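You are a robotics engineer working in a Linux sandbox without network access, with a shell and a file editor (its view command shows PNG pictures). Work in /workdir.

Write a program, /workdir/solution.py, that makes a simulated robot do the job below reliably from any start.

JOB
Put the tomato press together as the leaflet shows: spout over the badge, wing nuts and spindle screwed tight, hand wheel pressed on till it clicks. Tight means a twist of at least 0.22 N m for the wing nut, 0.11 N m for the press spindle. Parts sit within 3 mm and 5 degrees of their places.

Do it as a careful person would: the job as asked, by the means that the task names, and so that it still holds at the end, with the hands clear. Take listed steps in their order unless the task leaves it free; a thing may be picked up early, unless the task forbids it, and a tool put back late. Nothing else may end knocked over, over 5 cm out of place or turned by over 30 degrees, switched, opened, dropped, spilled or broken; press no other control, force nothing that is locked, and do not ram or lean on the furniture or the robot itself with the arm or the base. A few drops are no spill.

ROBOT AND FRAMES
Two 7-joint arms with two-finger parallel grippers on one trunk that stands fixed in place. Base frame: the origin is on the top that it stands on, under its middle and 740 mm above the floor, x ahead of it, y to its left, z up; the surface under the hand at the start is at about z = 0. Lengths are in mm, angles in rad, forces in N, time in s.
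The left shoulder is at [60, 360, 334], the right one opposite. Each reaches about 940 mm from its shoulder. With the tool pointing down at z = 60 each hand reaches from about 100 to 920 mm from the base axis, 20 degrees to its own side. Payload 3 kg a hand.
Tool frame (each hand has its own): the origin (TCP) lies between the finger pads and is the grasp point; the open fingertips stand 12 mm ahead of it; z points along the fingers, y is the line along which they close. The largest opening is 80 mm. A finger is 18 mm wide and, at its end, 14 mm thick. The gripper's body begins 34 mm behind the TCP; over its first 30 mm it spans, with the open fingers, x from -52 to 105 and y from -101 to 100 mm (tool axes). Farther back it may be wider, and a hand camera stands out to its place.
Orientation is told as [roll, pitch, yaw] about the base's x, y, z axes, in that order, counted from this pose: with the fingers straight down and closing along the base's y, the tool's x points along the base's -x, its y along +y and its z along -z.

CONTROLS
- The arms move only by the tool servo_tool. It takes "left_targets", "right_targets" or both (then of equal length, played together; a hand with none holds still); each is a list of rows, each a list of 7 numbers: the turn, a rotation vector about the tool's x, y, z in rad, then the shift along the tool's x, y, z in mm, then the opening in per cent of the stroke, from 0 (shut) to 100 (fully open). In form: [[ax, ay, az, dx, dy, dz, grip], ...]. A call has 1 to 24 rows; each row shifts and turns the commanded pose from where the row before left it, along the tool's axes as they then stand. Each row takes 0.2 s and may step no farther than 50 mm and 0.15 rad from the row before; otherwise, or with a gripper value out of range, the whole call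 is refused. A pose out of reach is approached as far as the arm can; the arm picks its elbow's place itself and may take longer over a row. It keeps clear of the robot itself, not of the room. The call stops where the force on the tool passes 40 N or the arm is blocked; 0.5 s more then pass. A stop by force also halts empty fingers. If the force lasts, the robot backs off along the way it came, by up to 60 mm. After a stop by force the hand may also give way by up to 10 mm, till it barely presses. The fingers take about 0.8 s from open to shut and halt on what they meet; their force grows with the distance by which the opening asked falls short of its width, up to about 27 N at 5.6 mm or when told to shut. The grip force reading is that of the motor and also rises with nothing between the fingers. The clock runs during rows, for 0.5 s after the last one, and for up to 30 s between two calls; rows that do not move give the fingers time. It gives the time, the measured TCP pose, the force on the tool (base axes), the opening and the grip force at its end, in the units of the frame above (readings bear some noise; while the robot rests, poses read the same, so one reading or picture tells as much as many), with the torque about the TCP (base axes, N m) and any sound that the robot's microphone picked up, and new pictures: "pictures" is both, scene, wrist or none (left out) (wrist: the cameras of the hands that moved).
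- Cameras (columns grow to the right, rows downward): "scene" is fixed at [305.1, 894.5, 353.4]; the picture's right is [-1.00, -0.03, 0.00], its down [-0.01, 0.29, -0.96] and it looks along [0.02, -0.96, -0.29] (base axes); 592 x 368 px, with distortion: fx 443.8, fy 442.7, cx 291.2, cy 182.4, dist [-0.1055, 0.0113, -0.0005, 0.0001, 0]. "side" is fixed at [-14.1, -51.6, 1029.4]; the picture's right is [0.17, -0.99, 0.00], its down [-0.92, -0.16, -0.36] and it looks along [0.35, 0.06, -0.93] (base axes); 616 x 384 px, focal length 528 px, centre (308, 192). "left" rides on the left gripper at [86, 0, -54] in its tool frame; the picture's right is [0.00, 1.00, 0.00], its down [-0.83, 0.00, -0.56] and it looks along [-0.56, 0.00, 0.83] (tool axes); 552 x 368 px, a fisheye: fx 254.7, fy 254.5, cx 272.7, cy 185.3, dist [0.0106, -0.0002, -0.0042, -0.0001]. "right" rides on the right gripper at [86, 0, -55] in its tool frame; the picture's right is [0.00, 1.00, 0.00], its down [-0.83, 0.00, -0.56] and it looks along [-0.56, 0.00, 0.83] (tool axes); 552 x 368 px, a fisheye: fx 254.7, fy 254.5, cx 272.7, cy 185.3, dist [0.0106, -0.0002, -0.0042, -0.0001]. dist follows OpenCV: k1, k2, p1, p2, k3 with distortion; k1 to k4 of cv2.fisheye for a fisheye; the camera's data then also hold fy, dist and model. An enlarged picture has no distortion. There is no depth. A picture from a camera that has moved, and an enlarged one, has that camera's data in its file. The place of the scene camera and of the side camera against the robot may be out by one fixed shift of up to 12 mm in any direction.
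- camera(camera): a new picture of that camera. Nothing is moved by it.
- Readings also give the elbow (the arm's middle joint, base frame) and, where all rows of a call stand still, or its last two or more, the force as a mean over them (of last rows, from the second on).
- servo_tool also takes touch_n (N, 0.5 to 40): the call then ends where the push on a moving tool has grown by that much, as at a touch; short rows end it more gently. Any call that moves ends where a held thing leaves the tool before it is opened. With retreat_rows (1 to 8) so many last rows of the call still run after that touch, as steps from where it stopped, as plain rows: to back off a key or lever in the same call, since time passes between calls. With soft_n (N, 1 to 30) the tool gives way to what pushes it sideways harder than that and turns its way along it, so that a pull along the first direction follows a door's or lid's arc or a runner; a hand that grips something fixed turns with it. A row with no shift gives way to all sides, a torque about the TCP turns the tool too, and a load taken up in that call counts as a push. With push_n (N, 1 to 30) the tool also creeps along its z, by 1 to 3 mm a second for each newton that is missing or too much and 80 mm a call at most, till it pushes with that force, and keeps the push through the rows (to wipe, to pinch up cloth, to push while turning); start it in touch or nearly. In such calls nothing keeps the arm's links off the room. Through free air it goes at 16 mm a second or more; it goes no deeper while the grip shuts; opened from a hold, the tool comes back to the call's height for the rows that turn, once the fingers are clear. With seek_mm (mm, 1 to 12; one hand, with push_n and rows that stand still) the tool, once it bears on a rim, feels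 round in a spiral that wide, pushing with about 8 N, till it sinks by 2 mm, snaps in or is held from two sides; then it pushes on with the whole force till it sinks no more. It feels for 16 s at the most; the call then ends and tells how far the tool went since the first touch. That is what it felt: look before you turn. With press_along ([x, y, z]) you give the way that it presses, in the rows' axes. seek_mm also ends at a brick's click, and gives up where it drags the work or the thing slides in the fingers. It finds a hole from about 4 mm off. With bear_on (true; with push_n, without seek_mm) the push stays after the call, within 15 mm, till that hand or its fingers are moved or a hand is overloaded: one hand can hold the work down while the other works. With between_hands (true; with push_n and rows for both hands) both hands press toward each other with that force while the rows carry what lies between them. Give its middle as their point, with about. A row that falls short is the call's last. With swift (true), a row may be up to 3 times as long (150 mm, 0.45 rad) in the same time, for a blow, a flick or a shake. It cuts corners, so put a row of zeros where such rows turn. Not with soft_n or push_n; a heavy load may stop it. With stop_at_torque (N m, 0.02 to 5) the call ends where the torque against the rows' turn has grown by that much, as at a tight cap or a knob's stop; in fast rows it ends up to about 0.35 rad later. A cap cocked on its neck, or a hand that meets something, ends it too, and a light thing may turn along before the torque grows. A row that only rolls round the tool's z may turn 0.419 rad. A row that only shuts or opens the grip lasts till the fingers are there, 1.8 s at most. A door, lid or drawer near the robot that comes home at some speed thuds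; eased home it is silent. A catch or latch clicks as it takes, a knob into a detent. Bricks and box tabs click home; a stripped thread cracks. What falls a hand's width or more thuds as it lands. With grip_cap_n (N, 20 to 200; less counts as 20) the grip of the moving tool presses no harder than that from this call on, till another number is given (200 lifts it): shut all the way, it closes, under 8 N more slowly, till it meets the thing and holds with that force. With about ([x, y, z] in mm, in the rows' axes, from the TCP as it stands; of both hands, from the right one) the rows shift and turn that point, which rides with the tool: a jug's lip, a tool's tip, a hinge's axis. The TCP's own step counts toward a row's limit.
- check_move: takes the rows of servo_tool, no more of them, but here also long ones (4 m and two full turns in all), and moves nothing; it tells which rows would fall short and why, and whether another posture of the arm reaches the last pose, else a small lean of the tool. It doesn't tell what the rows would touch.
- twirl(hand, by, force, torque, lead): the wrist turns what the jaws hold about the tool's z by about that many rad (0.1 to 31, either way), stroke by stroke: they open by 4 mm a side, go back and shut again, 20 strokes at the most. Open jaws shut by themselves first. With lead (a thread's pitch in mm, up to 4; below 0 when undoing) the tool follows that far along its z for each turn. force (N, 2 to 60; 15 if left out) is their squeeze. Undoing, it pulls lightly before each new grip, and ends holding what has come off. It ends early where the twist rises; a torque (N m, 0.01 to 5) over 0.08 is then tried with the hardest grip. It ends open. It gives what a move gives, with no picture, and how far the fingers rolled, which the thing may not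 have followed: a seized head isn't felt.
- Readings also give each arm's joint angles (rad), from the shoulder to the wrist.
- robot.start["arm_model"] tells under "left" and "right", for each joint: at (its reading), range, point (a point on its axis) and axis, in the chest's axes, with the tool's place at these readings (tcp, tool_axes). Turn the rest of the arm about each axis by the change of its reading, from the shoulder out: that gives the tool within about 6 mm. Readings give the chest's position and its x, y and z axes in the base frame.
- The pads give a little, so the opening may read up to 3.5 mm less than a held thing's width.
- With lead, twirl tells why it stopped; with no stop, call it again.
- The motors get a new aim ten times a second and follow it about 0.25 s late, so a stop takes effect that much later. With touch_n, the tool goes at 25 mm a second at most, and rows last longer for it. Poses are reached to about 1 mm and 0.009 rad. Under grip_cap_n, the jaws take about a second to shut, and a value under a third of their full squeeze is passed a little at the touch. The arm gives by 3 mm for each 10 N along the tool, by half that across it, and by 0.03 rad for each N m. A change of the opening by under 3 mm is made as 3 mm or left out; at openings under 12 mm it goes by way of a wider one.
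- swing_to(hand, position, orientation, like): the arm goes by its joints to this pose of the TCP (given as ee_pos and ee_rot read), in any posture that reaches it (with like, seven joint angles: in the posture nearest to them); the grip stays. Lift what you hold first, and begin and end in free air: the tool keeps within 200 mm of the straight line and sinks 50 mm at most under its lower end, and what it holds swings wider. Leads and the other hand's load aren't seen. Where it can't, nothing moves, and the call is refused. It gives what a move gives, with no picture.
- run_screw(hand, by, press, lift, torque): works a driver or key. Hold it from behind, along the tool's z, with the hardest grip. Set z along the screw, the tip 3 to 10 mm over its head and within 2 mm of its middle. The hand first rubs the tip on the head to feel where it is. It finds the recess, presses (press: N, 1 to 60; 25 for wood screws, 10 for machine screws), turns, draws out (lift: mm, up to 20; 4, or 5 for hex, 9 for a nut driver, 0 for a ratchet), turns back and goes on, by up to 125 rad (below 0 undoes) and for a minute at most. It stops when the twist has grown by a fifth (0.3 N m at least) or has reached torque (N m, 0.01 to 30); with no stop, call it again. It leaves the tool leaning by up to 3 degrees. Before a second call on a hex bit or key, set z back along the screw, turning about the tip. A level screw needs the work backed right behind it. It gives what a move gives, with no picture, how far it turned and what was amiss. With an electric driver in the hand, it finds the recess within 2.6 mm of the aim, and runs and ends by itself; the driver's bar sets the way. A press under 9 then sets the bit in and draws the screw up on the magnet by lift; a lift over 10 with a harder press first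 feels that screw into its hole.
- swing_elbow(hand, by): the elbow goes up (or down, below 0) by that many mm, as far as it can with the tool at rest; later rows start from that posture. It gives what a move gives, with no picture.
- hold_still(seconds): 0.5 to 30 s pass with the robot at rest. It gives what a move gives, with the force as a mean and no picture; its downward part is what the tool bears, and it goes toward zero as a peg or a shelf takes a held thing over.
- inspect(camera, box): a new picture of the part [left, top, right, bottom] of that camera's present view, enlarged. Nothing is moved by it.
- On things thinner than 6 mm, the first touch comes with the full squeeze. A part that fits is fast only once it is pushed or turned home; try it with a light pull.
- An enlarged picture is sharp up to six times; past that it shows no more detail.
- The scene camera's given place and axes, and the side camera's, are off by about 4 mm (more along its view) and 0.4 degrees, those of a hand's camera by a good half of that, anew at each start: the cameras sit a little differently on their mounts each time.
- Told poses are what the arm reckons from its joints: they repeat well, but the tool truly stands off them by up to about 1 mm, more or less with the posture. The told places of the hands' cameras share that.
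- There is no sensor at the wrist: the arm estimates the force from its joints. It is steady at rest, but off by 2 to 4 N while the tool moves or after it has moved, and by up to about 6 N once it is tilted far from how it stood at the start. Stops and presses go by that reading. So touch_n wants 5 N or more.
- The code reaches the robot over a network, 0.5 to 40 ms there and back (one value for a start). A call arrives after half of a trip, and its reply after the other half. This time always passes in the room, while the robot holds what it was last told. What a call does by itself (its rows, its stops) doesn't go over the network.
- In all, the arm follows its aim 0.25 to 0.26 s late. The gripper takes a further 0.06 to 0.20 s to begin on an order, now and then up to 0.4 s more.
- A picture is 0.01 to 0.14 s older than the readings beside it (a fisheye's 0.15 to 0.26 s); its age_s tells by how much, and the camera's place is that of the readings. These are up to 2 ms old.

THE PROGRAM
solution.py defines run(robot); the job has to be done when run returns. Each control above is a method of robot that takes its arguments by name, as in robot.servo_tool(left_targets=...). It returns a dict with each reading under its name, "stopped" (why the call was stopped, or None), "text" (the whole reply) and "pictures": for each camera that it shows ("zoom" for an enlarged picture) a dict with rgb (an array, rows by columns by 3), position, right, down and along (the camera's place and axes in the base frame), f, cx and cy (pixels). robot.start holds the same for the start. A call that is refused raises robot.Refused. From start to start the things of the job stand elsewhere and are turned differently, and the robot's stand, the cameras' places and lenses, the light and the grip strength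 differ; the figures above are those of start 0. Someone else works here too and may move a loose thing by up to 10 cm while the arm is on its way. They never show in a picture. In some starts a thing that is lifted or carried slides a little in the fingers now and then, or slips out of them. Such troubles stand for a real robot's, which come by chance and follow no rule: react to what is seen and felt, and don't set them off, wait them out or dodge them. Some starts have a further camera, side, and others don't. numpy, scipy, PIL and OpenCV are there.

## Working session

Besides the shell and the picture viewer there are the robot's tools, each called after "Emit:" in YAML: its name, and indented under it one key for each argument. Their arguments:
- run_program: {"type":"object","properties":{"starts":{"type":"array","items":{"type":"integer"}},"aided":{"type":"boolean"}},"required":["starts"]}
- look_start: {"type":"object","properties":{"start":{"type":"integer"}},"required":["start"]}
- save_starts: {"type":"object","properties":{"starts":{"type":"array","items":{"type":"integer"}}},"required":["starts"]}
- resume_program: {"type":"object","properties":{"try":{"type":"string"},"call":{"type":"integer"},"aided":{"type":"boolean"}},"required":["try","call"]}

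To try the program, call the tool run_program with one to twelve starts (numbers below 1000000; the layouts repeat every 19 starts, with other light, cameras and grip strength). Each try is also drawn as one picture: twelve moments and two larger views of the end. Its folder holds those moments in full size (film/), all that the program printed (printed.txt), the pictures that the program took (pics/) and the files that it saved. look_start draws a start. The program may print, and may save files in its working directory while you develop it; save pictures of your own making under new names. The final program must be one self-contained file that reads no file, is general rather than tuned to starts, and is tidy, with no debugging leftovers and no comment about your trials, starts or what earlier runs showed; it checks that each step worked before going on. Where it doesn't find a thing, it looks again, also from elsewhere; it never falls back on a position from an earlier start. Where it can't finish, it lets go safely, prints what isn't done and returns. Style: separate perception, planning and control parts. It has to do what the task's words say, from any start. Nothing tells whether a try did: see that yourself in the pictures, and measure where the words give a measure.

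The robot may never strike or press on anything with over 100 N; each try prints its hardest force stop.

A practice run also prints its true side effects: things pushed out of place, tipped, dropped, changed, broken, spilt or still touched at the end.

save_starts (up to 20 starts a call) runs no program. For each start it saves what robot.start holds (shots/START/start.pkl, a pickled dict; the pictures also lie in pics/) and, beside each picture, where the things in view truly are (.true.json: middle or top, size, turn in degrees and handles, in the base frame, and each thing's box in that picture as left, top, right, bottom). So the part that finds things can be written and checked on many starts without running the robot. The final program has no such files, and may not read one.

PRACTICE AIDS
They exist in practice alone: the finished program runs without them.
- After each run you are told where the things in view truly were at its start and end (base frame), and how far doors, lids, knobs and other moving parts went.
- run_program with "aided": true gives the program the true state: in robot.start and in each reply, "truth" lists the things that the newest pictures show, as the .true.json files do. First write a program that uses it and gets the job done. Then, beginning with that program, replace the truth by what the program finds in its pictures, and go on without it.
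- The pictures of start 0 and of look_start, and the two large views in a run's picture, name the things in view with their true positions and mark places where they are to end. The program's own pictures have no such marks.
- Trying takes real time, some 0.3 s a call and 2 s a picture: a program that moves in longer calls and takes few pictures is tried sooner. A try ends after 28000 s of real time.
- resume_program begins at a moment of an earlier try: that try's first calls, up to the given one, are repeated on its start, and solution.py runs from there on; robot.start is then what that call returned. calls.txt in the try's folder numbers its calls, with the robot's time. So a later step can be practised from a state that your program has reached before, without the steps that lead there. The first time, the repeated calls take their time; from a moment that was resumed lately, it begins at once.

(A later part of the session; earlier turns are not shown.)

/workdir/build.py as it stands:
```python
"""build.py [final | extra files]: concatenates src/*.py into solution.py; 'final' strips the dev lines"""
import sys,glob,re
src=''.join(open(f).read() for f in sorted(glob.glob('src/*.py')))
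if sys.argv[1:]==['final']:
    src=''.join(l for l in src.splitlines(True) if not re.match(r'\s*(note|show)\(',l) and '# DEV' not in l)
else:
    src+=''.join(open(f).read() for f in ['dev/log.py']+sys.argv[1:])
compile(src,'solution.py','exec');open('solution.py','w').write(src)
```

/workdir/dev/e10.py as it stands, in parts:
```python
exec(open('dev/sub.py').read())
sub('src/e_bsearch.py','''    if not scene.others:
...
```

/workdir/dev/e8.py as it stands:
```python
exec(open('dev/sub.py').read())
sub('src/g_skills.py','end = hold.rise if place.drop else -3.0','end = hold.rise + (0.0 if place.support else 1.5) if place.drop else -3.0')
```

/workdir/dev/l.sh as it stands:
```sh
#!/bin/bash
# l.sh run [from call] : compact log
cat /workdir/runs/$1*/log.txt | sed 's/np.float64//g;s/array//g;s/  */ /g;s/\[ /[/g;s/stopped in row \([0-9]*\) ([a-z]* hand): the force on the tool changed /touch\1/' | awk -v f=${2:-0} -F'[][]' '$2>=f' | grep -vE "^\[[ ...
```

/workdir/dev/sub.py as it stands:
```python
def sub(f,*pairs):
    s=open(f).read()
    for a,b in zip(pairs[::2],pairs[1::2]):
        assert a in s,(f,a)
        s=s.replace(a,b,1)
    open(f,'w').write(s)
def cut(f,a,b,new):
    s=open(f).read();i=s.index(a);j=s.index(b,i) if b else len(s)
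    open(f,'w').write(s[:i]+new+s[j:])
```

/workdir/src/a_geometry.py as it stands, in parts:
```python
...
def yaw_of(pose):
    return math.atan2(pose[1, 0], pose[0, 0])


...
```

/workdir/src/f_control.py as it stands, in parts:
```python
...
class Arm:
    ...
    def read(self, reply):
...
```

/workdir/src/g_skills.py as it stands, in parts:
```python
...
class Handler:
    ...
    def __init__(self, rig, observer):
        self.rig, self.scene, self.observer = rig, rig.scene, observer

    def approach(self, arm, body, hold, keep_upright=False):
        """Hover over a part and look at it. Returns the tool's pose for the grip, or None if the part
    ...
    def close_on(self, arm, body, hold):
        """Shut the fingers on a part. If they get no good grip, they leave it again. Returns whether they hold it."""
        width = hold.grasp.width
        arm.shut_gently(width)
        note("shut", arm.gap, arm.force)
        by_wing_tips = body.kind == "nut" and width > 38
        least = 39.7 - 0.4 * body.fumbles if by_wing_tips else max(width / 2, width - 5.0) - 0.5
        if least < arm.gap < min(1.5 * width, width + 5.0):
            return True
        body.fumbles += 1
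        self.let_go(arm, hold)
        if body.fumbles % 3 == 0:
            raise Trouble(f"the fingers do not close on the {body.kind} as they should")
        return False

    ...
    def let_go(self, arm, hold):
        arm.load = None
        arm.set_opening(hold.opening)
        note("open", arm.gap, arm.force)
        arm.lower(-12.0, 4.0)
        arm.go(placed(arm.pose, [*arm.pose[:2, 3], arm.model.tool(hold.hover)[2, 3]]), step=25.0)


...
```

```bash
cd /workdir && grep -n "def height_over_seat" -B22 -A22 src/e_zgrasps.py; grep -n "def held_pose" -A45 src/d_vision.py; cat src/f_control.py | sed -n 1,221p
```

```text
382-                return side, hold, way
383-    return None
384-
385-
386-def all_yaws(pose):
387-    return [shift(*pose[:3, 3]) @ rot_z(a) @ placed(pose, (0, 0, 0)) for a in circle_of(24)]
388-
389-
390-def seat_of(fit, scene):
391-    return upright(scene.part(fit.mate).pose) @ shift(*fit.seat)
392-
393-
394-def goal_of(fit, scene):
395-    """Where a part is to be brought; screwing or pressing it home comes after that."""
396-    pose = moved(seat_of(fit, scene), fit.stand_off * UP)
397-    support = scene.part(fit.guide or fit.mate)
398-    if fit.guide:
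399-        pose = placed(pose, [*support.pose[:2, 3], pose[2, 3]])
400-    poses = look_alikes(fit.kind, pose) if fit.kind in ("basin", "crossbar") else all_yaws(shift(*pose[:3, 3]))
401-    return Place(poses, fit.entry - fit.stand_off, fit.drop, support, straight=fit.stand_off > 0)
402-
403-
404:def height_over_seat(body, fit, scene):
405-    """How far a part is above its seat, if it is in line with it and turned the right way; else infinity.
406-    A part that fits closely cannot be out of line once it has gone down."""
407-    offset = inverse(seat_of(fit, scene)) @ body.upright_pose
408-    height = offset[2, 3]
409-    aside, tilt = fit.play + 0.4 * min(body.moves, 4) if fit.play else 6.0, 0.075
410-    if fit.stand_off:
411-        aside, tilt = (3.5, 0.15) if height > fit.stand_off - 2 else (9.0, 0.25)
412-    turned = fit.kind == "basin" and abs(yaw_of(offset)) > 0.07
413-    if turned or np.linalg.norm(offset[:2, 3]) > aside or tilt_of(body.pose) > tilt or height < -3.0:
414-        return math.inf
415-    return height
416-
417-
418-def ground_points(scene, near):
419-    """Points on the boards and on the table, clear of the press: the nearest first, but those by the robot late."""
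420-    across = [board.pose[1, 3] for board in scene.boards] or [0.0]
421-    points = grid_over([(170, min(across) - 90), (530, max(across) + 90)], 45.0)
422-    points = points[~scene.built[0].covers(points, -SHUT_IN - 15)]
423-    cramped = sum(np.maximum(0, 270 - np.linalg.norm(np.abs(points[:, :2]) - by, axis=1)) for by in (SHOULDER, MAST))
424-    points = points[np.argsort(np.linalg.norm(points - near, axis=1) + 3 * cramped)]
425-    return points + scene.ground(points + BOARD_TOP * UP)[:, None] * UP
426-
225:def held_pose(shape, taken, last, view, downs):
226-    """The pose of a held part in the tool's frame, from a picture in that frame, and how well it fits.
227-    Since it was taken, or last seen, it may have swung between the pads or slid where it has been down."""
228-    about = apply(inverse(taken), (0, 0, 4))
229-    slides = np.c_[np.zeros((len(downs), 3)), np.multiply(downs, (1, 0, 1))]
230-    doubt = np.diag(np.square((0.012, 0.04, 0.012, 0.35, 0.3, 0.35))) + 4.0 * slides.T @ slides / len(slides)
231-    best = best_fit(shape, taken, [view], doubt, about=about)
232-    other = best if last is taken else best_fit(shape, last, [view], doubt, about=about)
233-    best = other if other[1] > best[1] + 0.03 else best
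234-    if best[1] < 0.6:
235-        starts = [shift(*far * slides.mean(0)[3:]) @ shift(x, 0, 4) @ rot_y(pitch) @ shift(z=-4) @ taken
236-                  for far, x, pitch in itertools.product((0, 4, 8), (-3, 0, 3), (-0.3, 0, 0.3))]
237-        poses = [fit_pose(shape, start, [view], doubt=(0.04, 0.2, 0.03, 2.0, 0.4, 2.0), about=about) for start in starts]
238-        fits = [(pose, edge_support(shape, pose, [view], (), 0.3)) for pose in poses]
239-        other = max(fits, key=lambda fit: fit[1] - 0.012 * abs(apply(fit[0], about)[0]))
240-        best = other if other[1] > best[1] + 0.07 else best
241-    return best
242-
243-
244-# Straight edges of a finger pad, in the finger's frame.
245-PAD_EDGES = np.array([
246-    [(8.8, 2.5, -5.3), (8.8, 8.5, -5.3)], [(-8.8, 2.0, -5.3), (-8.8, 8.5, -5.3)],
247-    [(8.8, 9.39, -4.3), (8.8, 9.39, 7.0)], [(6.8, 8.24, -5.3), (-7.8, 8.24, -5.3)],
248-    [(7.1, 2.0, 11.18), (7.1, 9.0, 11.18)], [(-8.8, 0.0, -4.8), (-8.8, 0.0, -0.3)]])
249-
250-
251-def pad_edges(gap, side):
252-    points = np.linspace(PAD_EDGES[:, 0], PAD_EDGES[:, 1], 8, axis=1).reshape(-1, 3) + [0, gap / 2, 0]
253-    tangents = np.repeat(unit(PAD_EDGES[:, 1] - PAD_EDGES[:, 0]), 8, axis=0)
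254-    return points * [1, side, 1], tangents * [1, side, 1]
255-
256-
257-def true_mount(shots):
258-    """Where the camera sits on the hand, from pictures of the pads: (view in the tool frame, pad edges).
259-    Returns the correction to the told camera pose, and how well the pads fit."""
260-    told = shots[0][0].pose
261-    grid = np.stack(np.meshgrid(spaced(-7.5, 7.5, 0.3), spaced(-7.5, 7.5, 0.3), spaced(-12, 12, 1.0)), -1).reshape(-1, 3)
262-    offsets, score = grid @ told[:3, :3].T, 0.0
263-    for view, (points, tangents) in shots:
264-        direction = unit(view.project(points + tangents) - view.project(points))[::2]
265-        score = score + view.edge_strength(view.project(points[::2] + offsets[:, None]), direction).sum(1)
266-    pads, total = shift(*offsets[np.argmax(score)]), np.zeros(6)
267-    prior = np.diag([1 / 0.002 ** 2] * 3 + [0.0] * 3)
268-    for spread in np.repeat((0.4, 0.25, 0.15, 0.1), 6):
269-        matrix, vector = prior + 0.01 * np.eye(6), -prior @ total
270-        for view, edges in shots:


# ======================================================================================
# Control I: one arm's motions, grip and camera
# ======================================================================================

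TOUCH, BUMP = 7.0, 15.0    # forces (N) that end a careful move, and a move through what should be air


class Trouble(Exception):
    """A step that did not go as planned."""


class NoWay(Trouble):
    """An arm did not get somewhere, but has touched nothing."""


class Arm:
    """Drives one arm and keeps track of its state and of what it holds."""

    ROW_SHIFT, ROW_TURN, ROW_ROLL, ROWS = 40.0, 0.14, 0.4, 24
    FIELD = np.array([[-180.0, -170.0], [180.0, 165.0]])    # the useful part of the fisheye picture

    def __init__(self, robot, side):
        self.robot, self.side = robot, side
        self.model = Kinematics(side, robot.start)
        self.load = None
        self.read(robot.start)
        self.take(None, np.eye(4))
        self.opening = self.gap
        self.lens = robot.start["pictures"][side]
        self.told_mount = placed(CAMERA_MOUNT, apply(inverse(self.pose), self.lens["position"]))
        self.mount_error, self.wood = np.eye(4), np.zeros(2)

    def read(self, reply):
        def value(name):
            return np.array(reply[f"{self.side}_{name}"], float)

        self.reply = reply
        self.pose = pose_from_reading(value("ee_pos"), value("ee_rot"))
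        self.joints, self.gap = value("joint angles"), float(value("finger_gap"))
        self.force, self.torque = value("ft_force"), value("torque")
        if self.load and self.gap < self.load_width / 4:
            lost, self.load = self.load, None
            lost.pose, lost.sure = moved(lost.pose, (self.pose[:3, 3] - lost.middle) * (1, 1, 0)), False
            raise Trouble(f"the {lost.kind} slipped out of the fingers")

    def points(self):
        return hand_points(self.gap, self.load and self.load.shape, inverse(self.grip))

    def blockers(self, tool):
        held = [(self.load.shape, tool @ self.grip)] if self.load else []
        return [(FINGER, tool @ frame) for frame in finger_frames(self.gap)] + held

    def rows(self, rows, **options):
        """Play rows of (turn, shift) in the tool's axes. Returns why they were stopped, or None."""
        grip = float(np.clip(self.opening / FULL_GAP * 100, 0, 100))
        for first in range(0, len(rows), self.ROWS):
            targets = [[*map(float, row), grip] for row in rows[first:first + self.ROWS]]
            self.read(self.robot.servo_tool(**{self.side + "_targets": targets}, pictures="none", **options))
            if self.reply["stopped"]:
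                return self.reply["stopped"]
        return None

    def move(self, *way, step=ROW_SHIFT, **options):
        """Straight moves of the tool from pose to pose. Returns why they were stopped, or None."""
        rows = []
        for start, goal in zip((self.pose, *way), way):
            change = inverse(start) @ goal
            spin = rotation_vector(change)
            count = int(max(np.linalg.norm(change[:3, 3]) / step, np.linalg.norm(spin) / self.ROW_TURN)) + 1
            rows += [[*spin / count, *turn(-spin * k / count)[:3, :3] @ change[:3, 3] / count] for k in range(count)]
        return self.rows(rows, **options)

    def go(self, *way, **options):
        """The same through free air, where nothing should stop the tool."""
        stop = self.move(*way, **options)
        if stop:
            raise Trouble(f"the {self.side} hand was stopped on its way")
        if distance_between(self.pose, way[-1]) > 8:
            self.model.shun(self.joints)
            raise NoWay(f"the {self.side} hand does not reach where it was sent")

    def settle(self, goal, point=(0.0, 0.0, 0.0), tolerance=0.35, lean=0.012):
        """Go to a pose, and correct until the given point of the tool is where that pose has it."""
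        self.go(goal, step=25.0)
        for _ in range(5):
            miss, leaning = apply(goal, point) - apply(self.pose, point), angle_between(self.pose, goal) > lean
            if np.linalg.norm(miss[:2]) < tolerance and abs(miss[2]) < 1.0 and not leaning:
                break
            self.go(goal if leaning else moved(self.pose, 0.7 * miss))
        note("settle", _, miss, angle_between(self.pose, goal))

    def lower(self, distance, step, **options):
        """Straight down, or up, in rows of at most one step. Returns why that was stopped, or None."""
        count = int(abs(distance) / step) + 1
        return self.rows([[0, 0, 0, *(-distance / count * self.pose[2, :3])]] * count, **options)

    def feel_down(self, height, step, force=TOUCH):
        """Down to a height, going on after a touch as long as the tool gets deeper. Returns whether it got there."""
        for attempt in range(4):
            before = self.pose[2, 3]
            if before < height + 0.5 or not self.lower(before - height, 1.0 if attempt else step, touch_n=force):
                return True
            note("touch", self.pose[2, 3] - height, self.force)
            if before - self.pose[2, 3] < 1.5 or self.pose[2, 3] < height + 4 and step <= 1.0:
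                break
        return False

    def seek(self):
        """The held part bears on a rim: feel around until it sinks."""
        self.rows([[0.0] * 6] * 3, push_n=TOUCH, seek_mm=3.0, press_along=(-self.pose[2, :3]).tolist())
        note("seek", self.pose[:3, 3], self.force, self.reply["text"].split("\n")[0][:200], self.reply["stopped"])

    def hop(self, joints):
        """Go to a nearby posture. Returns False if the robot refuses."""
        pose = self.model.tool(joints)
        try:
            self.read(self.robot.swing_to(hand=self.side, position=pose[:3, 3].tolist(),
                                          orientation=angles_of(pose).tolist(), like=joints.tolist()))
        except self.robot.Refused:
            note("refused", self.side, self.joints, joints)
            return False
        if np.abs((self.joints - joints)[[1, 3, 5]]).max() > 0.05: note("swing off", self.side, joints, self.joints - joints, self.pose[:3, 3] - pose[:3, 3])    # DEV
        if self.reply["stopped"]:
            raise Trouble(f"the {self.side} arm was stopped: {self.reply['stopped']}")
        return True

    def swing(self, joints):
        """Go to a posture along the straight line in joint space, in short hops.
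        Returns the posture to which the robot refused to go, or None."""
        hops = int((np.abs(joints - self.joints) / [0.7, 0.7, 0.9, 0.7, 1.2, 1.2, 2.9]).max()) + 1
        waypoints, refusals = list(np.linspace(self.joints, joints, hops + 1)[1:]), 0
        while waypoints:
            if self.hop(waypoints[0]):
                waypoints.pop(0)
            elif refusals < 4 and np.abs(waypoints[0] - self.joints).max() > 0.4:
                refusals += 1
                waypoints.insert(0, (self.joints + waypoints[0]) / 2)
            else:
                return waypoints[0]
        return None

    def set_opening(self, opening, **options):
        self.opening = opening
        self.rows([[0.0] * 6], **options)

    def shut_gently(self, width):
        """Close the fingers on something of about this width, without knocking it."""
        steps = [*spaced(self.gap, max(width - 4, 0.0), 3.5)[1:], 0.0] if width > 12 else [0.0]
        self.opening = 0.0
        targets = [[0.0] * 6 + [float(gap / FULL_GAP * 100)] for gap in steps]
        self.read(self.robot.servo_tool(**{self.side + "_targets": targets}, pictures="none"))

    def twirl(self, angle, thread):
        """Spin what is between the fingers along its thread. Returns how far they rolled, and why they stopped."""
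        self.load = None
        self.read(self.robot.twirl(hand=self.side, by=angle, force=15, lead=math.copysign(thread.pitch, angle),
                                   torque=thread.snug))
        self.opening = self.gap
        note("twirl", self.pose[:3, 3], self.gap, {k: v for k, v in self.reply.items() if k in ("fingers rolled", "strokes", "stopped")}, self.reply["text"][:300] if angle < 0 else "")
        return self.reply["fingers rolled"], self.reply["stopped"]

    def twist(self):
        """The torque with which things resist a roll of the tool."""
        return -self.torque @ self.pose[:3, 2]

    def take(self, body, grip):
        """Note that the fingers hold this body, at this pose in the tool's frame."""
        self.load, self.load_width, self.last_down = body, self.gap, -self.pose[2, :3]
        self.grip = self.first_grip = grip

    def rest(self, seconds=0.5):
        self.read(self.robot.hold_still(seconds=seconds))

    def offsets_of(self, tool, points):
        """Where points show in the hand camera's fisheye picture, from its centre."""
        local = apply(inverse(tool @ self.told_mount), points)
        angles = np.arctan2(np.hypot(local[..., 0], local[..., 1]), local[..., 2])
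        return self.lens["f"] * angles[..., None] * unit(local[..., :2])

    def share_seen(self, tool, points, others):
        """The share of the points that the camera would show with the hand at this pose."""
        offsets, eye = self.offsets_of(tool, points), (tool @ self.told_mount)[:3, 3]
        seen = ((offsets > self.FIELD[0] + 10) & (offsets < self.FIELD[1] - 10)).all(1)
        for blocker in self.blockers(tool) + others:
            seen[seen] = ~hidden_by(*blocker, points[seen], eye)
        return seen.mean()

    def photo(self, points, margin):
        """An enlarged picture of the points and a margin around them. The arm should be at rest."""
        points = (np.reshape(points, (-1, 1, 3)) + margin * np.r_[np.eye(3), -np.eye(3)]).reshape(-1, 3)
        offsets = np.clip(self.offsets_of(self.pose, points), *self.FIELD)
        half = np.minimum(max(np.ptp(offsets, axis=0).max() / 2, 46), np.ptp(self.FIELD, axis=0) / 2)
        middle = np.clip((offsets.min(0) + offsets.max(0)) / 2, self.FIELD[0] + half, self.FIELD[1] - half)
        return self.zoom(middle - half, middle + half)

    def zoom(self, low, high):
        """An enlarged picture of a part of the fisheye's, given by its corners' offsets from the centre."""
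        frame = [int(v) for v in np.r_[low, high] + [self.lens["cx"], self.lens["cy"]] * 2]
        picture = self.robot.inspect(camera=self.side, box=frame)["pictures"]["zoom"]
        view = View(np.asarray(picture["rgb"]), camera_pose(picture) @ self.mount_error, picture["f"],
                    (picture["cx"] - 0.5, picture["cy"] - 0.5), self.blockers(self.pose))
        view.wood = self.wood
        return view

    def calibrate(self):
        """Find how the camera really sits on the hand, from pictures of the finger pads."""
        self.mount_error, shots = np.eye(4), []
        for gap in (24.0, 76.0):
            self.set_opening(gap)
            self.rest()
            for side in (-1, 1):
                view = self.photo(apply(self.pose, (0, side * (gap / 2 + 5), 2)), 21.0)
                view.pose = self.told_mount
                shots.append((view, pad_edges(self.gap, side)))
        error, support = true_mount(shots)
        note("mount", self.side, error[:3, 3], support)
        if support > 0.6:
            self.mount_error = error
        return support > 0.6
```

```bash
cd /workdir && W=170 dev/l.sh 045_start115 60 | head -50; echo; W=170 dev/l.sh 045_start119 600 | awk -F'[][]' '$2<900' | head -70
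```

```text
[68] examine basin [399.37 408.71 20.56] 0.000 moved [-0.26 1.26 -0.44] 0.576
[69] settle 0 [0.16 -0.07 0.40] 0.006
[70] down False [0.64 -0.53 0.30] [0.60 -1.20 -0.40]
[71] shut 9.500 [0.60 -1.40 -0.60]
[75] grip basin 9.500 [-0.12 0.09 0.96] [0.00 -0.00 0.00] 0.590
[75] level None
[87] press [239.53 49.74 -0.00] 2.800 moved [-0.70 -0.11] 0.730
[87] support base [239.54 49.71 -0.17] moved [0.00 -0.03 -0.17] 0.730
[89] grip basin 9.000 [0.42 -0.35 7.07] [0.00 -0.01 0.01] 0.577
[89] ===== basin left held 1.064 10.000 0.867 [239.53 49.74 18.00] 0.000 10.000 22.000 0.000
[89] level [203, 207]
[92] REPLY ['heard: thud']
[92] TROUBLE the basin slipped out of the fingers
[126] basin [((0.3), ([449.00, 242.00, 21.00]), 0), ((0.27), ([207.00, -29.00, 14.00]), 0)]
[126] spindle [((0.56), ([331.00, -247.00, 18.00]), 88), ((0.21), ([312.00, 559.00, 12.00]), 78)]
[184] DUMP {'spindle', 'basin'} [([241.42, 51.15, 0.00]), ([329.81, -246.55, 0.00])]
[184] CPU surveyed 277 rss 648 19:10:34
[184] ===== basin left [197.11 -25.32 29.35] 0.256 10 2.334 [240.56 49.58 18.00] 0.000 22.000 22.000 0.000
[198] examine basin [208.89 -4.55 34.31] 0.329 moved [11.77 20.78 4.96] 0.684
[198] replan [0.30 1.34 -0.82] 2.827
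[198] ===== basin left [208.89 -4.55 35.56] 0.256 10 2.260 [240.56 49.58 18.00] 0.000 22.000 22.000 0.000
[211] press [239.79 49.38 0.00] 2.795 moved [-0.78 -0.19] 0.567
[211] examine basin [207.94 -5.70 34.05] 0.324 moved [-0.94 -1.15 -1.51] 0.674
[214] settle 2 [0.34 -0.20 -0.10] 0.004
[215] down False [-0.04 -0.20 -0.40] [1.00 0.20 1.70]
[216] shut 9.500 [1.90 -0.80 1.60]
[220] grip basin 9.500 [-0.45 -0.56 1.05] [0.01 -0.01 -0.00] 0.597
[220] level None
[233] press [239.60 49.79 0.00] 2.800 moved [-0.19 0.41] 0.735
[233] support base [239.62 49.77 -0.30] moved [0.01 -0.03 -0.30] 0.736
[235] grip basin 9.500 [-0.42 -0.52 0.80] [0.01 -0.00 -0.00] 0.615
[237] settle 1 [-0.31 0.05 -0.04] 0.003
[239] touch 2.545 [-0.30 1.00 1.70]
[239] inserted [0.01 -0.00 -0.45] [-0.30 1.00 1.70] [-0.09 0.01 0.07]
[239] centre [-0.79 -0.17 -0.00]
[240] settle 0 [-0.10 -0.22 0.30] 0.003
[241] touch 2.800 [0.60 -0.50 -0.40]
[242] open 22.500 [0.70 -0.40 2.00]
[257] press [240.41 50.99 -0.00] 2.801 moved [0.81 1.20] 0.599
[257] examine basin [243.56 62.80 30.15] 3.142 moved [0.04 1.65 -0.55] 0.766
[257] CHECK basin [1.20 -0.17 25.15] 3.126 inf
[257] RESCUE basin basin 1 0
[257] TROUBLE neither hand gets at the basin
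[288] base [((0.52), ([241.00, 52.00, 78.00]), 0), ((0.1), ([340.00, 580.00, 81.00]), 0)]
[288] basin [((0.8), ([245.00, 62.00, 29.00]), 0), ((0.27), ([432.00, 235.00, 26.00]), 0)]
[288] spindle [((0.56), ([331.00, -247.00, 18.00]), 89), ((0.27), ([279.00, 567.00, 7.00]), 80)]
[288] CPU surveyed 334 rss 648 19:13:09
[288] RESCUE basin basin 0 1
[299] press [238.00 50.23 -0.00] 2.800 moved [-2.68 -0.30] 0.726
[299] examine basin [241.25 62.39 30.45] 0.000 moved [-3.54 0.53 -0.55] 0.728

[601] grip washer 19.900 [0.01 1.06 -0.66] [0.02 -0.01 0.00] 0.710
[602] settle 0 [-0.10 0.17 0.00] 0.006
[605] inserted [1.00 0.03 2.00] [-0.10 0.70 -0.40] [-0.08 0.10 -0.08]
[606] open 33.900 [0.30 0.70 -1.00]
[614] press [279.04 55.56 -0.00] -0.302 moved [0.59 -0.17] 0.691 [-1.1, 1.2] [-1.4, 0.6] [-1.2, 0.8] [-0.6, 0.4]
[614] examine washer [356.36 31.19 145.58] 0.000 moved [-0.06 0.13 -0.80] 0.795
[614] CHECK washer [-0.94 -0.25 0.09] -1.539 0.080
[614] CPU washer 119 rss 365 19:13:22
[614] ===== washer right [269.46 -144.74 17.50] 15.002 22 2.320 [200.77 79.98 144.00] 0.000 34.000 34.000 5
[625] examine washer [269.57 -144.68 17.28] 0.000 moved [0.11 0.05 -0.22] 0.804
[626] settle 0 [0.41 0.05 0.38] 0.003
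[628] touch 7.124 [0.00 2.30 3.30]
[628] down True [-0.11 -0.15 7.12] [0.00 2.30 3.30]
[628] TROUBLE the fingers met something on their way to the washer
[660] spindle [((0.59), ([316.00, -142.00, 18.00]), 91), ((0.18), ([280.00, 576.00, 8.00]), 98)]
[660] CPU surveyed 131 rss 365 19:14:06
[660] ===== washer right [269.48 -144.81 17.50] 15.002 22 2.489 [199.86 82.70 144.00] 0.000 34.000 34.000 5
[671] examine washer [270.85 -146.53 17.77] 0.000 moved [1.37 -1.72 0.27] 0.789
[672] settle 0 [-0.19 0.26 0.08] 0.001
[673] down False [0.59 0.04 -0.38] [0.10 2.00 2.20]
[674] shut 20.600 [-0.40 2.10 2.50]
[678] grip washer 20.600 [-0.04 1.51 -0.14] [-0.00 -0.01 -0.01] 0.771
[678] level [108, 148, 179, 191, 204]
[689] press [278.29 57.26 0.00] -0.307 moved [0.45 -0.09] 0.725 [1.0, 1.1] [-1.2, 0.3] [-0.9, 0.4] [-0.3, 0.1]
[689] support base [278.85 56.63 0.23] moved [0.56 -0.62 0.23] 0.799
[691] grip washer 20.600 [-0.07 1.63 -0.20] [0.00 -0.01 -0.01] 0.788
[694] settle 2 [-0.32 -0.07 0.03] 0.007
[696] inserted [-0.28 0.17 5.57] [1.00 2.60 1.40] [-0.21 0.07 0.20]
[697] open 33.900 [0.80 2.40 1.50]
[705] press [278.33 56.77 0.00] -0.313 moved [0.04 -0.49] 0.709 [1.0, 1.2] [-1.2, 0.3] [-1.0, 0.5] [-0.4, 0.1]
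[705] examine washer [200.36 81.32 145.45] 0.000 moved [-0.30 -0.03 -0.28] 0.813
[705] CHECK washer [0.25 -0.69 -0.06] -1.912 -0.051
[705] CPU nut 138 rss 365 19:14:54
[705] ===== nut left [212.10 -116.54 8.08] 93.304 10.923358 4.701 [305.00 -210.39 15.87] 1.571 32.92336 32.92336 0.000
[717] examine nut [211.80 -116.13 7.23] 1.597 moved [-0.30 0.42 -0.86] 0.801
[718] settle 0 [-0.18 0.53 -0.13] 0.003
[719] down False [-0.42 0.27 -0.27] [0.50 0.70 1.20]
[720] shut 10.500 [0.10 0.70 1.20]
[724] grip nut 10.500 [0.03 1.08 0.73] [-0.00 -0.00 -0.01] 0.690
[724] level [66, 68, 74]
[729] grip nut 10.500 [-0.25 1.42 -0.22] [-0.01 -0.00 -0.01] 0.712
[730] settle 0 [-0.06 0.10 -0.03] 0.005
[732] inserted [0.58 -0.18 2.02] [0.10 -0.10 -0.70] [-0.16 -0.06 -0.02]
[733] open 32.500 [0.10 0.10 -0.40]
[735] ===== nut right [305.00 -199.99 15.87] 60.000 40.700928 9.971 [394.27 -199.81 11.36] 0.440 52.700928 52.700928 0.000
[747] examine nut [307.22 -193.65 14.61] 2.094 moved [2.22 6.34 -1.26] 0.746
[747] replan [3.70 9.95 -2.29] 0.579
[747] ===== nut right [307.22 -193.65 15.12] 89.988 41.25767 6.199 [429.60 -154.99 15.87] 1.571 53.25767 48.25767 6.000
[757] examine nut [307.14 -193.72 14.18] 2.092 moved [-0.08 -0.07 -0.94] 0.742
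[758] settle 0 [-0.03 -0.34 -0.01] 0.004
[759] down False [-0.37 -0.56 0.21] [1.70 0.30 1.50]
[760] grounded True [-0.17 -0.56 -0.09] [1.50 0.50 2.20]
[761] shut 40.200 [1.20 0.20 1.90]
[765] grip nut 40.200 [-0.13 0.53 0.10] [-0.00 0.00 0.00] 0.766
[765] level [111, 114, 114]
[771] grip nut 40.200 [-0.12 0.28 -0.00] [-0.00 -0.00 -0.00] 0.779
[777] settle 4 [0.08 -0.42 -0.24] 0.005
[778] inserted [0.24 0.02 4.72] [0.50 0.20 4.10] [-0.09 -0.04 0.05]
[779] open 47.900 [0.70 -0.60 6.80]
[781] ===== nut right [252.67 -253.67 16.35] 57.991 40.501328 9.983 [394.36 -154.61 11.36] 0.440 52.501328 52.501328 0.000
[791] examine nut [254.56 -250.17 15.10] 1.581 moved [1.90 3.50 -1.24] 0.838
[791] replan [2.08 3.86 -0.33] 0.054
[791] ===== nut right [254.56 -250.17 16.00] 60.597 40.709137 10.872 [394.36 -154.61 11.36] 0.440 52.709137 52.709137 0.000
[801] examine nut [254.51 -250.41 15.51] 1.576 moved [-0.05 -0.24 -0.49] 0.811
[803] settle 1 [-0.14 0.29 -0.66] 0.003
[804] down False [-0.46 0.21 -0.14] [-0.40 1.40 5.70]
[805] grounded True [-0.26 0.31 -0.14] [0.10 1.40 1.80]
[806] shut 39.500 [0.60 1.80 1.10]
[807] open 52.100 [0.60 2.10 1.60]
[809] ===== nut right [254.51 -250.41 16.03] 60.278 40.53135 10.219 [394.36 -154.61 11.36] 0.440 52.53135 52.53135 0.000
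```

```bash
cd /workdir && W=170 dev/l.sh 045_start119 809 | grep -vE "settle|down False|open |twirl|level" | head -60; for n in 114 115 116 117 119 120; do echo == $n; grep -E "tighten|push |CPU" runs/045_start$n/log.txt | grep -E "tighten|push" | sed 's/  */ /g' | cut -c1-200; grep CPU runs/045_start$n/log.txt | tail -1; done
```

```text
[809] ===== nut right [254.51 -250.41 16.03] 60.278 40.53135 10.219 [394.36 -154.61 11.36] 0.440 52.53135 52.53135 0.000
[819] examine nut [254.59 -250.66 15.05] 1.575 moved [0.08 -0.25 -0.98] 0.815
[822] grounded True [0.31 0.28 -0.66] [0.50 2.10 2.00]
[823] shut 39.200 [0.40 2.00 2.10]
[826] ===== nut right [254.59 -250.66 16.01] 60.237 40.538918 10.202 [394.36 -154.61 11.36] 0.440 52.538918 52.538918 0.000
[836] examine nut [254.86 -250.91 15.18] 1.573 moved [0.26 -0.24 -0.83] 0.814
[843] grounded True [0.47 0.29 -0.65] [0.30 0.60 2.30]
[844] shut 38.800 [0.20 0.80 2.00]
[847] TROUBLE the fingers do not close on the nut as they should
[879] nut [((0.64), ([255.00, -252.00, 12.00]), 89), ((0.59), ([447.00, -156.00, 12.00]), 118), ((0.19), ([252.00, -238.00, 19.00]), 0)]
[879] CPU surveyed 180 rss 365 19:17:45
[879] ===== nut right [254.61 -252.03 16.15] 59.142 40.541874 10.134 [394.36 -151.75 11.36] 0.440 52.541874 52.541874 0.000
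[890] examine nut [254.67 -251.04 15.27] 1.569 moved [0.07 0.99 -0.88] 0.816
[893] grounded True [-0.35 -0.82 -0.17] [0.70 1.60 3.20]
[894] shut 39.500 [0.80 1.70 3.00]
[897] ===== nut right [254.67 -251.04 16.01] 59.916 40.57305 10.098 [394.36 -151.75 11.36] 0.440 52.57305 52.57305 0.000
[907] examine nut [254.63 -250.94 15.59] 1.573 moved [-0.04 0.10 -0.43] 0.813
[910] grounded True [0.34 -0.15 -0.62] [1.10 1.50 3.80]
[911] shut 39.200 [0.40 1.60 2.40]
[914] ===== nut right [254.63 -250.94 16.00] 60.117 40.550674 10.178 [394.36 -151.75 11.36] 0.440 52.550674 52.550674 0.000
[924] examine nut [254.90 -251.73 15.01] 1.571 moved [0.27 -0.79 -0.99] 0.815
[927] grounded True [0.72 -0.07 -0.55] [-0.80 1.50 3.90]
[928] shut 39.200 [-0.70 1.40 2.30]
[932] grip nut 39.200 [-0.11 0.07 0.29] [0.00 -0.01 0.00] 0.774
[939] grip nut 39.200 [0.47 1.28 0.81] [0.00 0.01 0.00] 0.780
[943] inserted [0.34 0.28 -1.13] [-1.00 1.10 7.60] [-0.05 0.32 0.17]
[946] ===== nut right [395.00 -152.14 18.40] 0.256 41.500 0.918 [355.83 32.00 154.60] 0.000 53.500 53.500 0.000
[957] examine nut [396.20 -150.37 18.30] 0.000 moved [1.20 1.77 -0.10] 0.759
[961] shut 40.600 [0.30 0.20 2.00]
[965] grip nut 40.600 [-0.06 0.22 -0.45] [0.00 0.01 -0.00] 0.712
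[975] press [278.45 56.44 0.00] -0.311 moved [0.60 -0.89] 0.709 [0.8, 1.2] [-1.0, 0.0] [-0.2, 0.1] [-0.1, -0.2]
[975] support base [278.32 56.43 0.00] moved [-0.13 -0.01 0.00] 0.713
[977] grip nut 40.600 [-0.06 1.75 -0.31] [0.00 0.01 -0.01] 0.692
[985] touch 2.598 [-0.10 2.10 1.90]
[985] inserted [-0.41 -0.36 -0.39] [-0.10 2.10 1.90] [-0.39 0.05 0.26]
[1004] press [278.74 58.09 -0.00] -0.319 moved [0.30 1.64] 0.681 [0.7, 1.3] [-1.5, 0.1] [-1.4, -0.2] [-0.6, -0.2]
[1004] examine nut [355.94 32.30 156.67] 0.000 moved [-0.58 0.95 -0.73] 0.767
[1004] CHECK nut [-0.63 -0.27 -0.73] -1.168 -0.732
[1004] ===== fasten nut 0.000 left 3.278 [-0.77 0.76 1.55 2.51 -1.02 0.94 0.05]
[1017] press [279.35 57.14 -0.00] -0.318 moved [0.61 -0.95] 0.590 [-0.9, 0.3] [-2.5, -0.3] [-2.4, -0.6] [-1.6, -0.5]
[1017] examine nut [356.82 31.13 157.22] 0.000 moved [0.22 -1.22 -0.18] 0.777
[1052] tighten [-0.13 -0.30 -0.11 -0.25 -0.32 -0.26 -0.18 -0.27 -0.26 -0.28 -0.35 -0.33 -0.30 -0.25 -0.24 0.02 -0.07 -0.00 0.23 0.19 0.32 0.31 0.18 0.38 0.43 0.49 0.66 0.
[1062] press [278.97 56.26 -0.00] -0.314 moved [-0.39 -0.88] 0.597 [-0.7, 0.1] [-2.2, -0.9] [-0.9, -0.2] [-1.3, -1.1]
[1062] examine nut [356.12 30.22 156.71] 0.000 moved [-1.13 -1.31 -0.69] 0.782
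[1062] CHECK nut [-0.59 -0.94 -0.68] -1.910 -0.685
[1062] CPU nut 230 rss 365 19:23:38
[1074] examine nut [445.93 -157.81 14.78] 2.096 moved [-1.15 -1.41 -0.41] 0.741
[1074] ===== nut right [445.93 -157.81 15.08] 115.299 41.20787 6.124 [450.40 -107.14 15.87] 1.571 53.20787 53.20787 6.000
[1086] examine nut [446.81 -157.27 14.82] 2.095 moved [0.88 0.54 -0.26] 0.768
[1090] shut 39.900 [-0.40 0.60 2.30]
[1094] grip nut 39.900 [0.01 1.36 -0.12] [-0.01 -0.00 -0.01] 0.736
[1101] grip nut 39.900 [0.00 -0.30 -1.45] [-0.01 -0.02 -0.00] 0.746
[1103] inserted [0.49 -0.03 4.62] [-1.00 1.90 2.00] [-0.07 0.07 0.29]
[1106] ===== nut right [440.00 -107.14 15.87] 60.000 40.700905 9.670 [439.27 -286.96 11.36] 0.440 52.700905 52.700905 0.000
[1119] examine nut [440.38 -110.26 15.41] 1.593 moved [0.38 -3.12 -0.46] 0.815
[1122] grounded True [0.48 -0.01 -0.17] [0.70 1.60 1.80]
[1123] shut 39.500 [0.70 1.30 1.20]
[1126] ===== nut right [440.38 -110.26 15.88] 76.250 40.788548 9.986 [439.27 -286.96 11.36] 0.440 52.788548 52.788548 0.000
[1136] examine nut [440.75 -108.38 15.47] 1.589 moved [0.37 1.88 -0.42] 0.778
[1140] grounded True [-0.08 0.97 -0.34] [-0.10 1.80 2.50]
== 114
[865] tighten [ 0.01 0.04 0.01 -0.01 0.00 -0.03 -0.07 -0.08 -0.09 -0.13 -0.08 0.02 0.03 0.08 -0.02 -0.01 0.20 0.24 0.27 0.31 0.37 0.37 0.40 0.43 0.53 0.60 -0.03 -0.02 0.31 0.63 0.75] 19.400
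[1039] tighten [-0.02 0.01 -0.03 -0.01 0.00 -0.08 -0.12 -0.12 -0.13 -0.13 -0.11 -0.05 -0.03 0.07 -0.02 0.12 0.29 0.29 0.28 0.35 0.40 0.48 0.52 0.65 0.07 0.05 0.85] 17.300
[1195] tighten [0.16 0.44] 23.100
[1255] push [310.30 -16.10 195.10] [ -8.70 -12.50 25.70] snap
[1206] CPU wheel 251 rss 364 19:31:43
== 115
[1129] tighten [-0.07 -0.03 0.01 -0.06 -0.08 -0.02 -0.09 -0.03 -0.07 -0.12 -0.09 -0.10 -0.06 0.06 -0.06 0.05 0.14 0.33 0.37 0.42 0.31 0.36 0.49 0.36 0.59 0.69] 18.200
[1319] tighten [ 0.15 0.00 0.08 0.08 0.08 0.17 0.24 0.11 0.10 -0.00 0.03 0.07 0.12 -0.13 0.05 0.16 0.19 0.46 0.51 0.48 0.45 0.56 0.57 0.69] 18.200
[1456] tighten [0.02 0.42] 23.000
[1507] push [236.30 48.70 195.20] [ -3.40 -10.20 24.10] snap
[1467] CPU wheel 553 rss 648 19:40:46
== 116
[801] tighten [ 0.14 0.08 0.05 -0.01 -0.02 0.03 0.10 -0.07 0.02 0.04 -0.10 -0.05 0.05 0.07 0.23 0.23 0.25 0.25 0.28 0.45 0.43 0.53 0.69] 18.300
[1022] tighten [ 0.03 0.00 0.10 -0.01 0.13 -0.12 -0.04 -0.03 -0.10 0.01 -0.03 -0.05 0.11 0.12 0.21 0.26 0.28 0.31 0.29 0.23 0.37 0.58 0.47 0.52 -0.11 0.09 0.54 0.94] 16.800
[1151] tighten [0.21 0.59] 22.900
[1215] push [218.70 -15.70 197.10] [-1.20 -7.60 25.40] snap
[1162] CPU wheel 286 rss 372 19:33:12
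== 117
[839] tighten [ 0.06 0.08 0.01 0.10 -0.03 -0.04 0.06 0.07 0.06 -0.01 0.10 0.05 0.08 0.17 0.22 0.18 0.22 0.22 0.35 0.43 0.42 0.41 0.39 0.46 -0.15 -0.02 0.56 0.83] 16.200
[1056] tighten [0.14 0.12 0.12 0.10 0.07 0.13 0.12 0.15 0.15 0.17 0.17 0.11 0.14 0.34 0.38 0.35 0.36 0.45 0.46 0.51 0.47 0.52 0.59 0.71] 18.400
[1212] tighten [0.46] 22.700
[1277] push [246.10 56.60 195.20] [-4.20 8.60 25.00] snap
[1223] CPU wheel 242 rss 372 19:32:03
== 119
[1052] tighten [-0.13 -0.30 -0.11 -0.25 -0.32 -0.26 -0.18 -0.27 -0.26 -0.28 -0.35 -0.33 -0.30 -0.25 -0.24 0.02 -0.07 -0.00 0.23 0.19 0.32 0.31 0.18 0.38 0.43 0.49 0.66 0.78] 17.100
[1263] tighten [-0.12 -0.17 -0.22 -0.24 -0.20 -0.14 -0.07 -0.09 -0.19 -0.14 -0.23 -0.38 -0.22 -0.25 -0.33 -0.08 -0.32 -0.12 0.03 0.09 0.11 0.18 0.25 0.27 0.47 0.46 0.52 0.53 0.56 0.63 0.67] 17.100
[1426] tighten [0.15 0.16 0.44] 22.800
[1483] push [278.50 57.60 195.10] [-6.20 8.50 25.00] snap
[1437] CPU wheel 302 rss 365 19:35:37
== 120
[885] tighten [-0.00 0.08 0.12 -0.04 -0.13 0.09 0.01 0.02 0.07 0.01 0.01 -0.06 -0.13 -0.11 0.07 0.27 -0.14 0.23 0.43 0.42 0.50 0.45 0.69] 18.000
[1063] tighten [ 0.12 0.05 0.12 0.15 0.07 0.10 0.03 0.12 -0.03 0.05 -0.04 -0.04 -0.04 -0.08 -0.12 0.05 0.33 0.31 0.43 0.48 0.61 0.66 0.51 0.56 -0.06 -0.12 0.63] 18.000
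[1286] tighten [0.09 0.13 0.12 0.04 0.21 0.30 0.42] 23.000
[1351] push [281.80 -48.90 197.50] [-4.40 -8.60 25.40] snap
[1297] CPU wheel 250 rss 363 19:32:31
```

```bash
cd /workdir && grep -n "fumbles" src/*.py; grep -h "REPLY" runs/045_start*/log.txt | cut -d' ' -f2- | sort | uniq -c | sort -rn | head
cat > dev/e11.py <<'E'
exec(open('dev/sub.py').read())
sub('src/g_skills.py','''        self.rig, self.scene, self.observer = rig, rig.scene, observer
''','''        self.rig, self.scene, self.observer = rig, rig.scene, observer
        self.fumbles = 0    # how often in a row the fingers have got no good grip
''','''39.7 - 0.4 * body.fumbles if''','''39.7 - 0.4 * min(self.fumbles, 5) if''',
'''width + 5.0):
            return True
        body.fumbles += 1
        self.let_go(arm, hold)
        if body.fumbles % 3 == 0:''','''width + 5.0):
            self.fumbles = 0
            return True
        self.fumbles += 1
        self.let_go(arm, hold)
        if self.fumbles % 4 == 0:''')
sub('src/e_zgrasps.py','''abs(yaw_of(offset)) > 0.07''','''abs(yaw_of(offset)) > 0.05 + 0.005 * min(body.moves, 5)''')
E
python3 dev/e11.py; sed -n 52,75p src/b_parts.py
```

```text
src/b_parts.py:60:        self.fumbles = 0         # how often the fingers have closed on it poorly
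src/g_skills.py:329:        least = 39.7 - 0.4 * body.fumbles if by_wing_tips else max(width / 2, width - 5.0) - 0.5
src/g_skills.py:332:        body.fumbles += 1
src/g_skills.py:334:        if body.fumbles % 3 == 0:
      6   REPLY ['heard: snap']
      1   REPLY ['heard: thud']


class Body:
    """A part at a pose."""

    def __init__(self, kind, pose):
        self.kind, self.shape, self.pose = kind, SHAPES[kind], pose
        self.snug = False        # whether it has been spun down its thread to a stop
        self.fumbles = 0         # how often the fingers have closed on it poorly
        self.moves = 0           # how often it has been set down
        self.examined = False    # whether it has been seen from close by
        self.sure = True         # whether the pictures leave little doubt that it is there

    @property
    def middle(self):
        return apply(self.pose, self.shape.middle)

    @property
    def upright_pose(self):
        return upright(self.pose, 0.7 * self.shape.high[2])

    def surface(self, step):
        return apply(self.pose, self.shape.surface(step))
```

```bash
cd /workdir && sed -i '/self.fumbles = 0         # how often the fingers have closed on it poorly/d' src/b_parts.py && python3 build.py && python3 -m pyflakes solution.py 2>&1 | head
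```

```text
python3.13: No module named pyflakes
```

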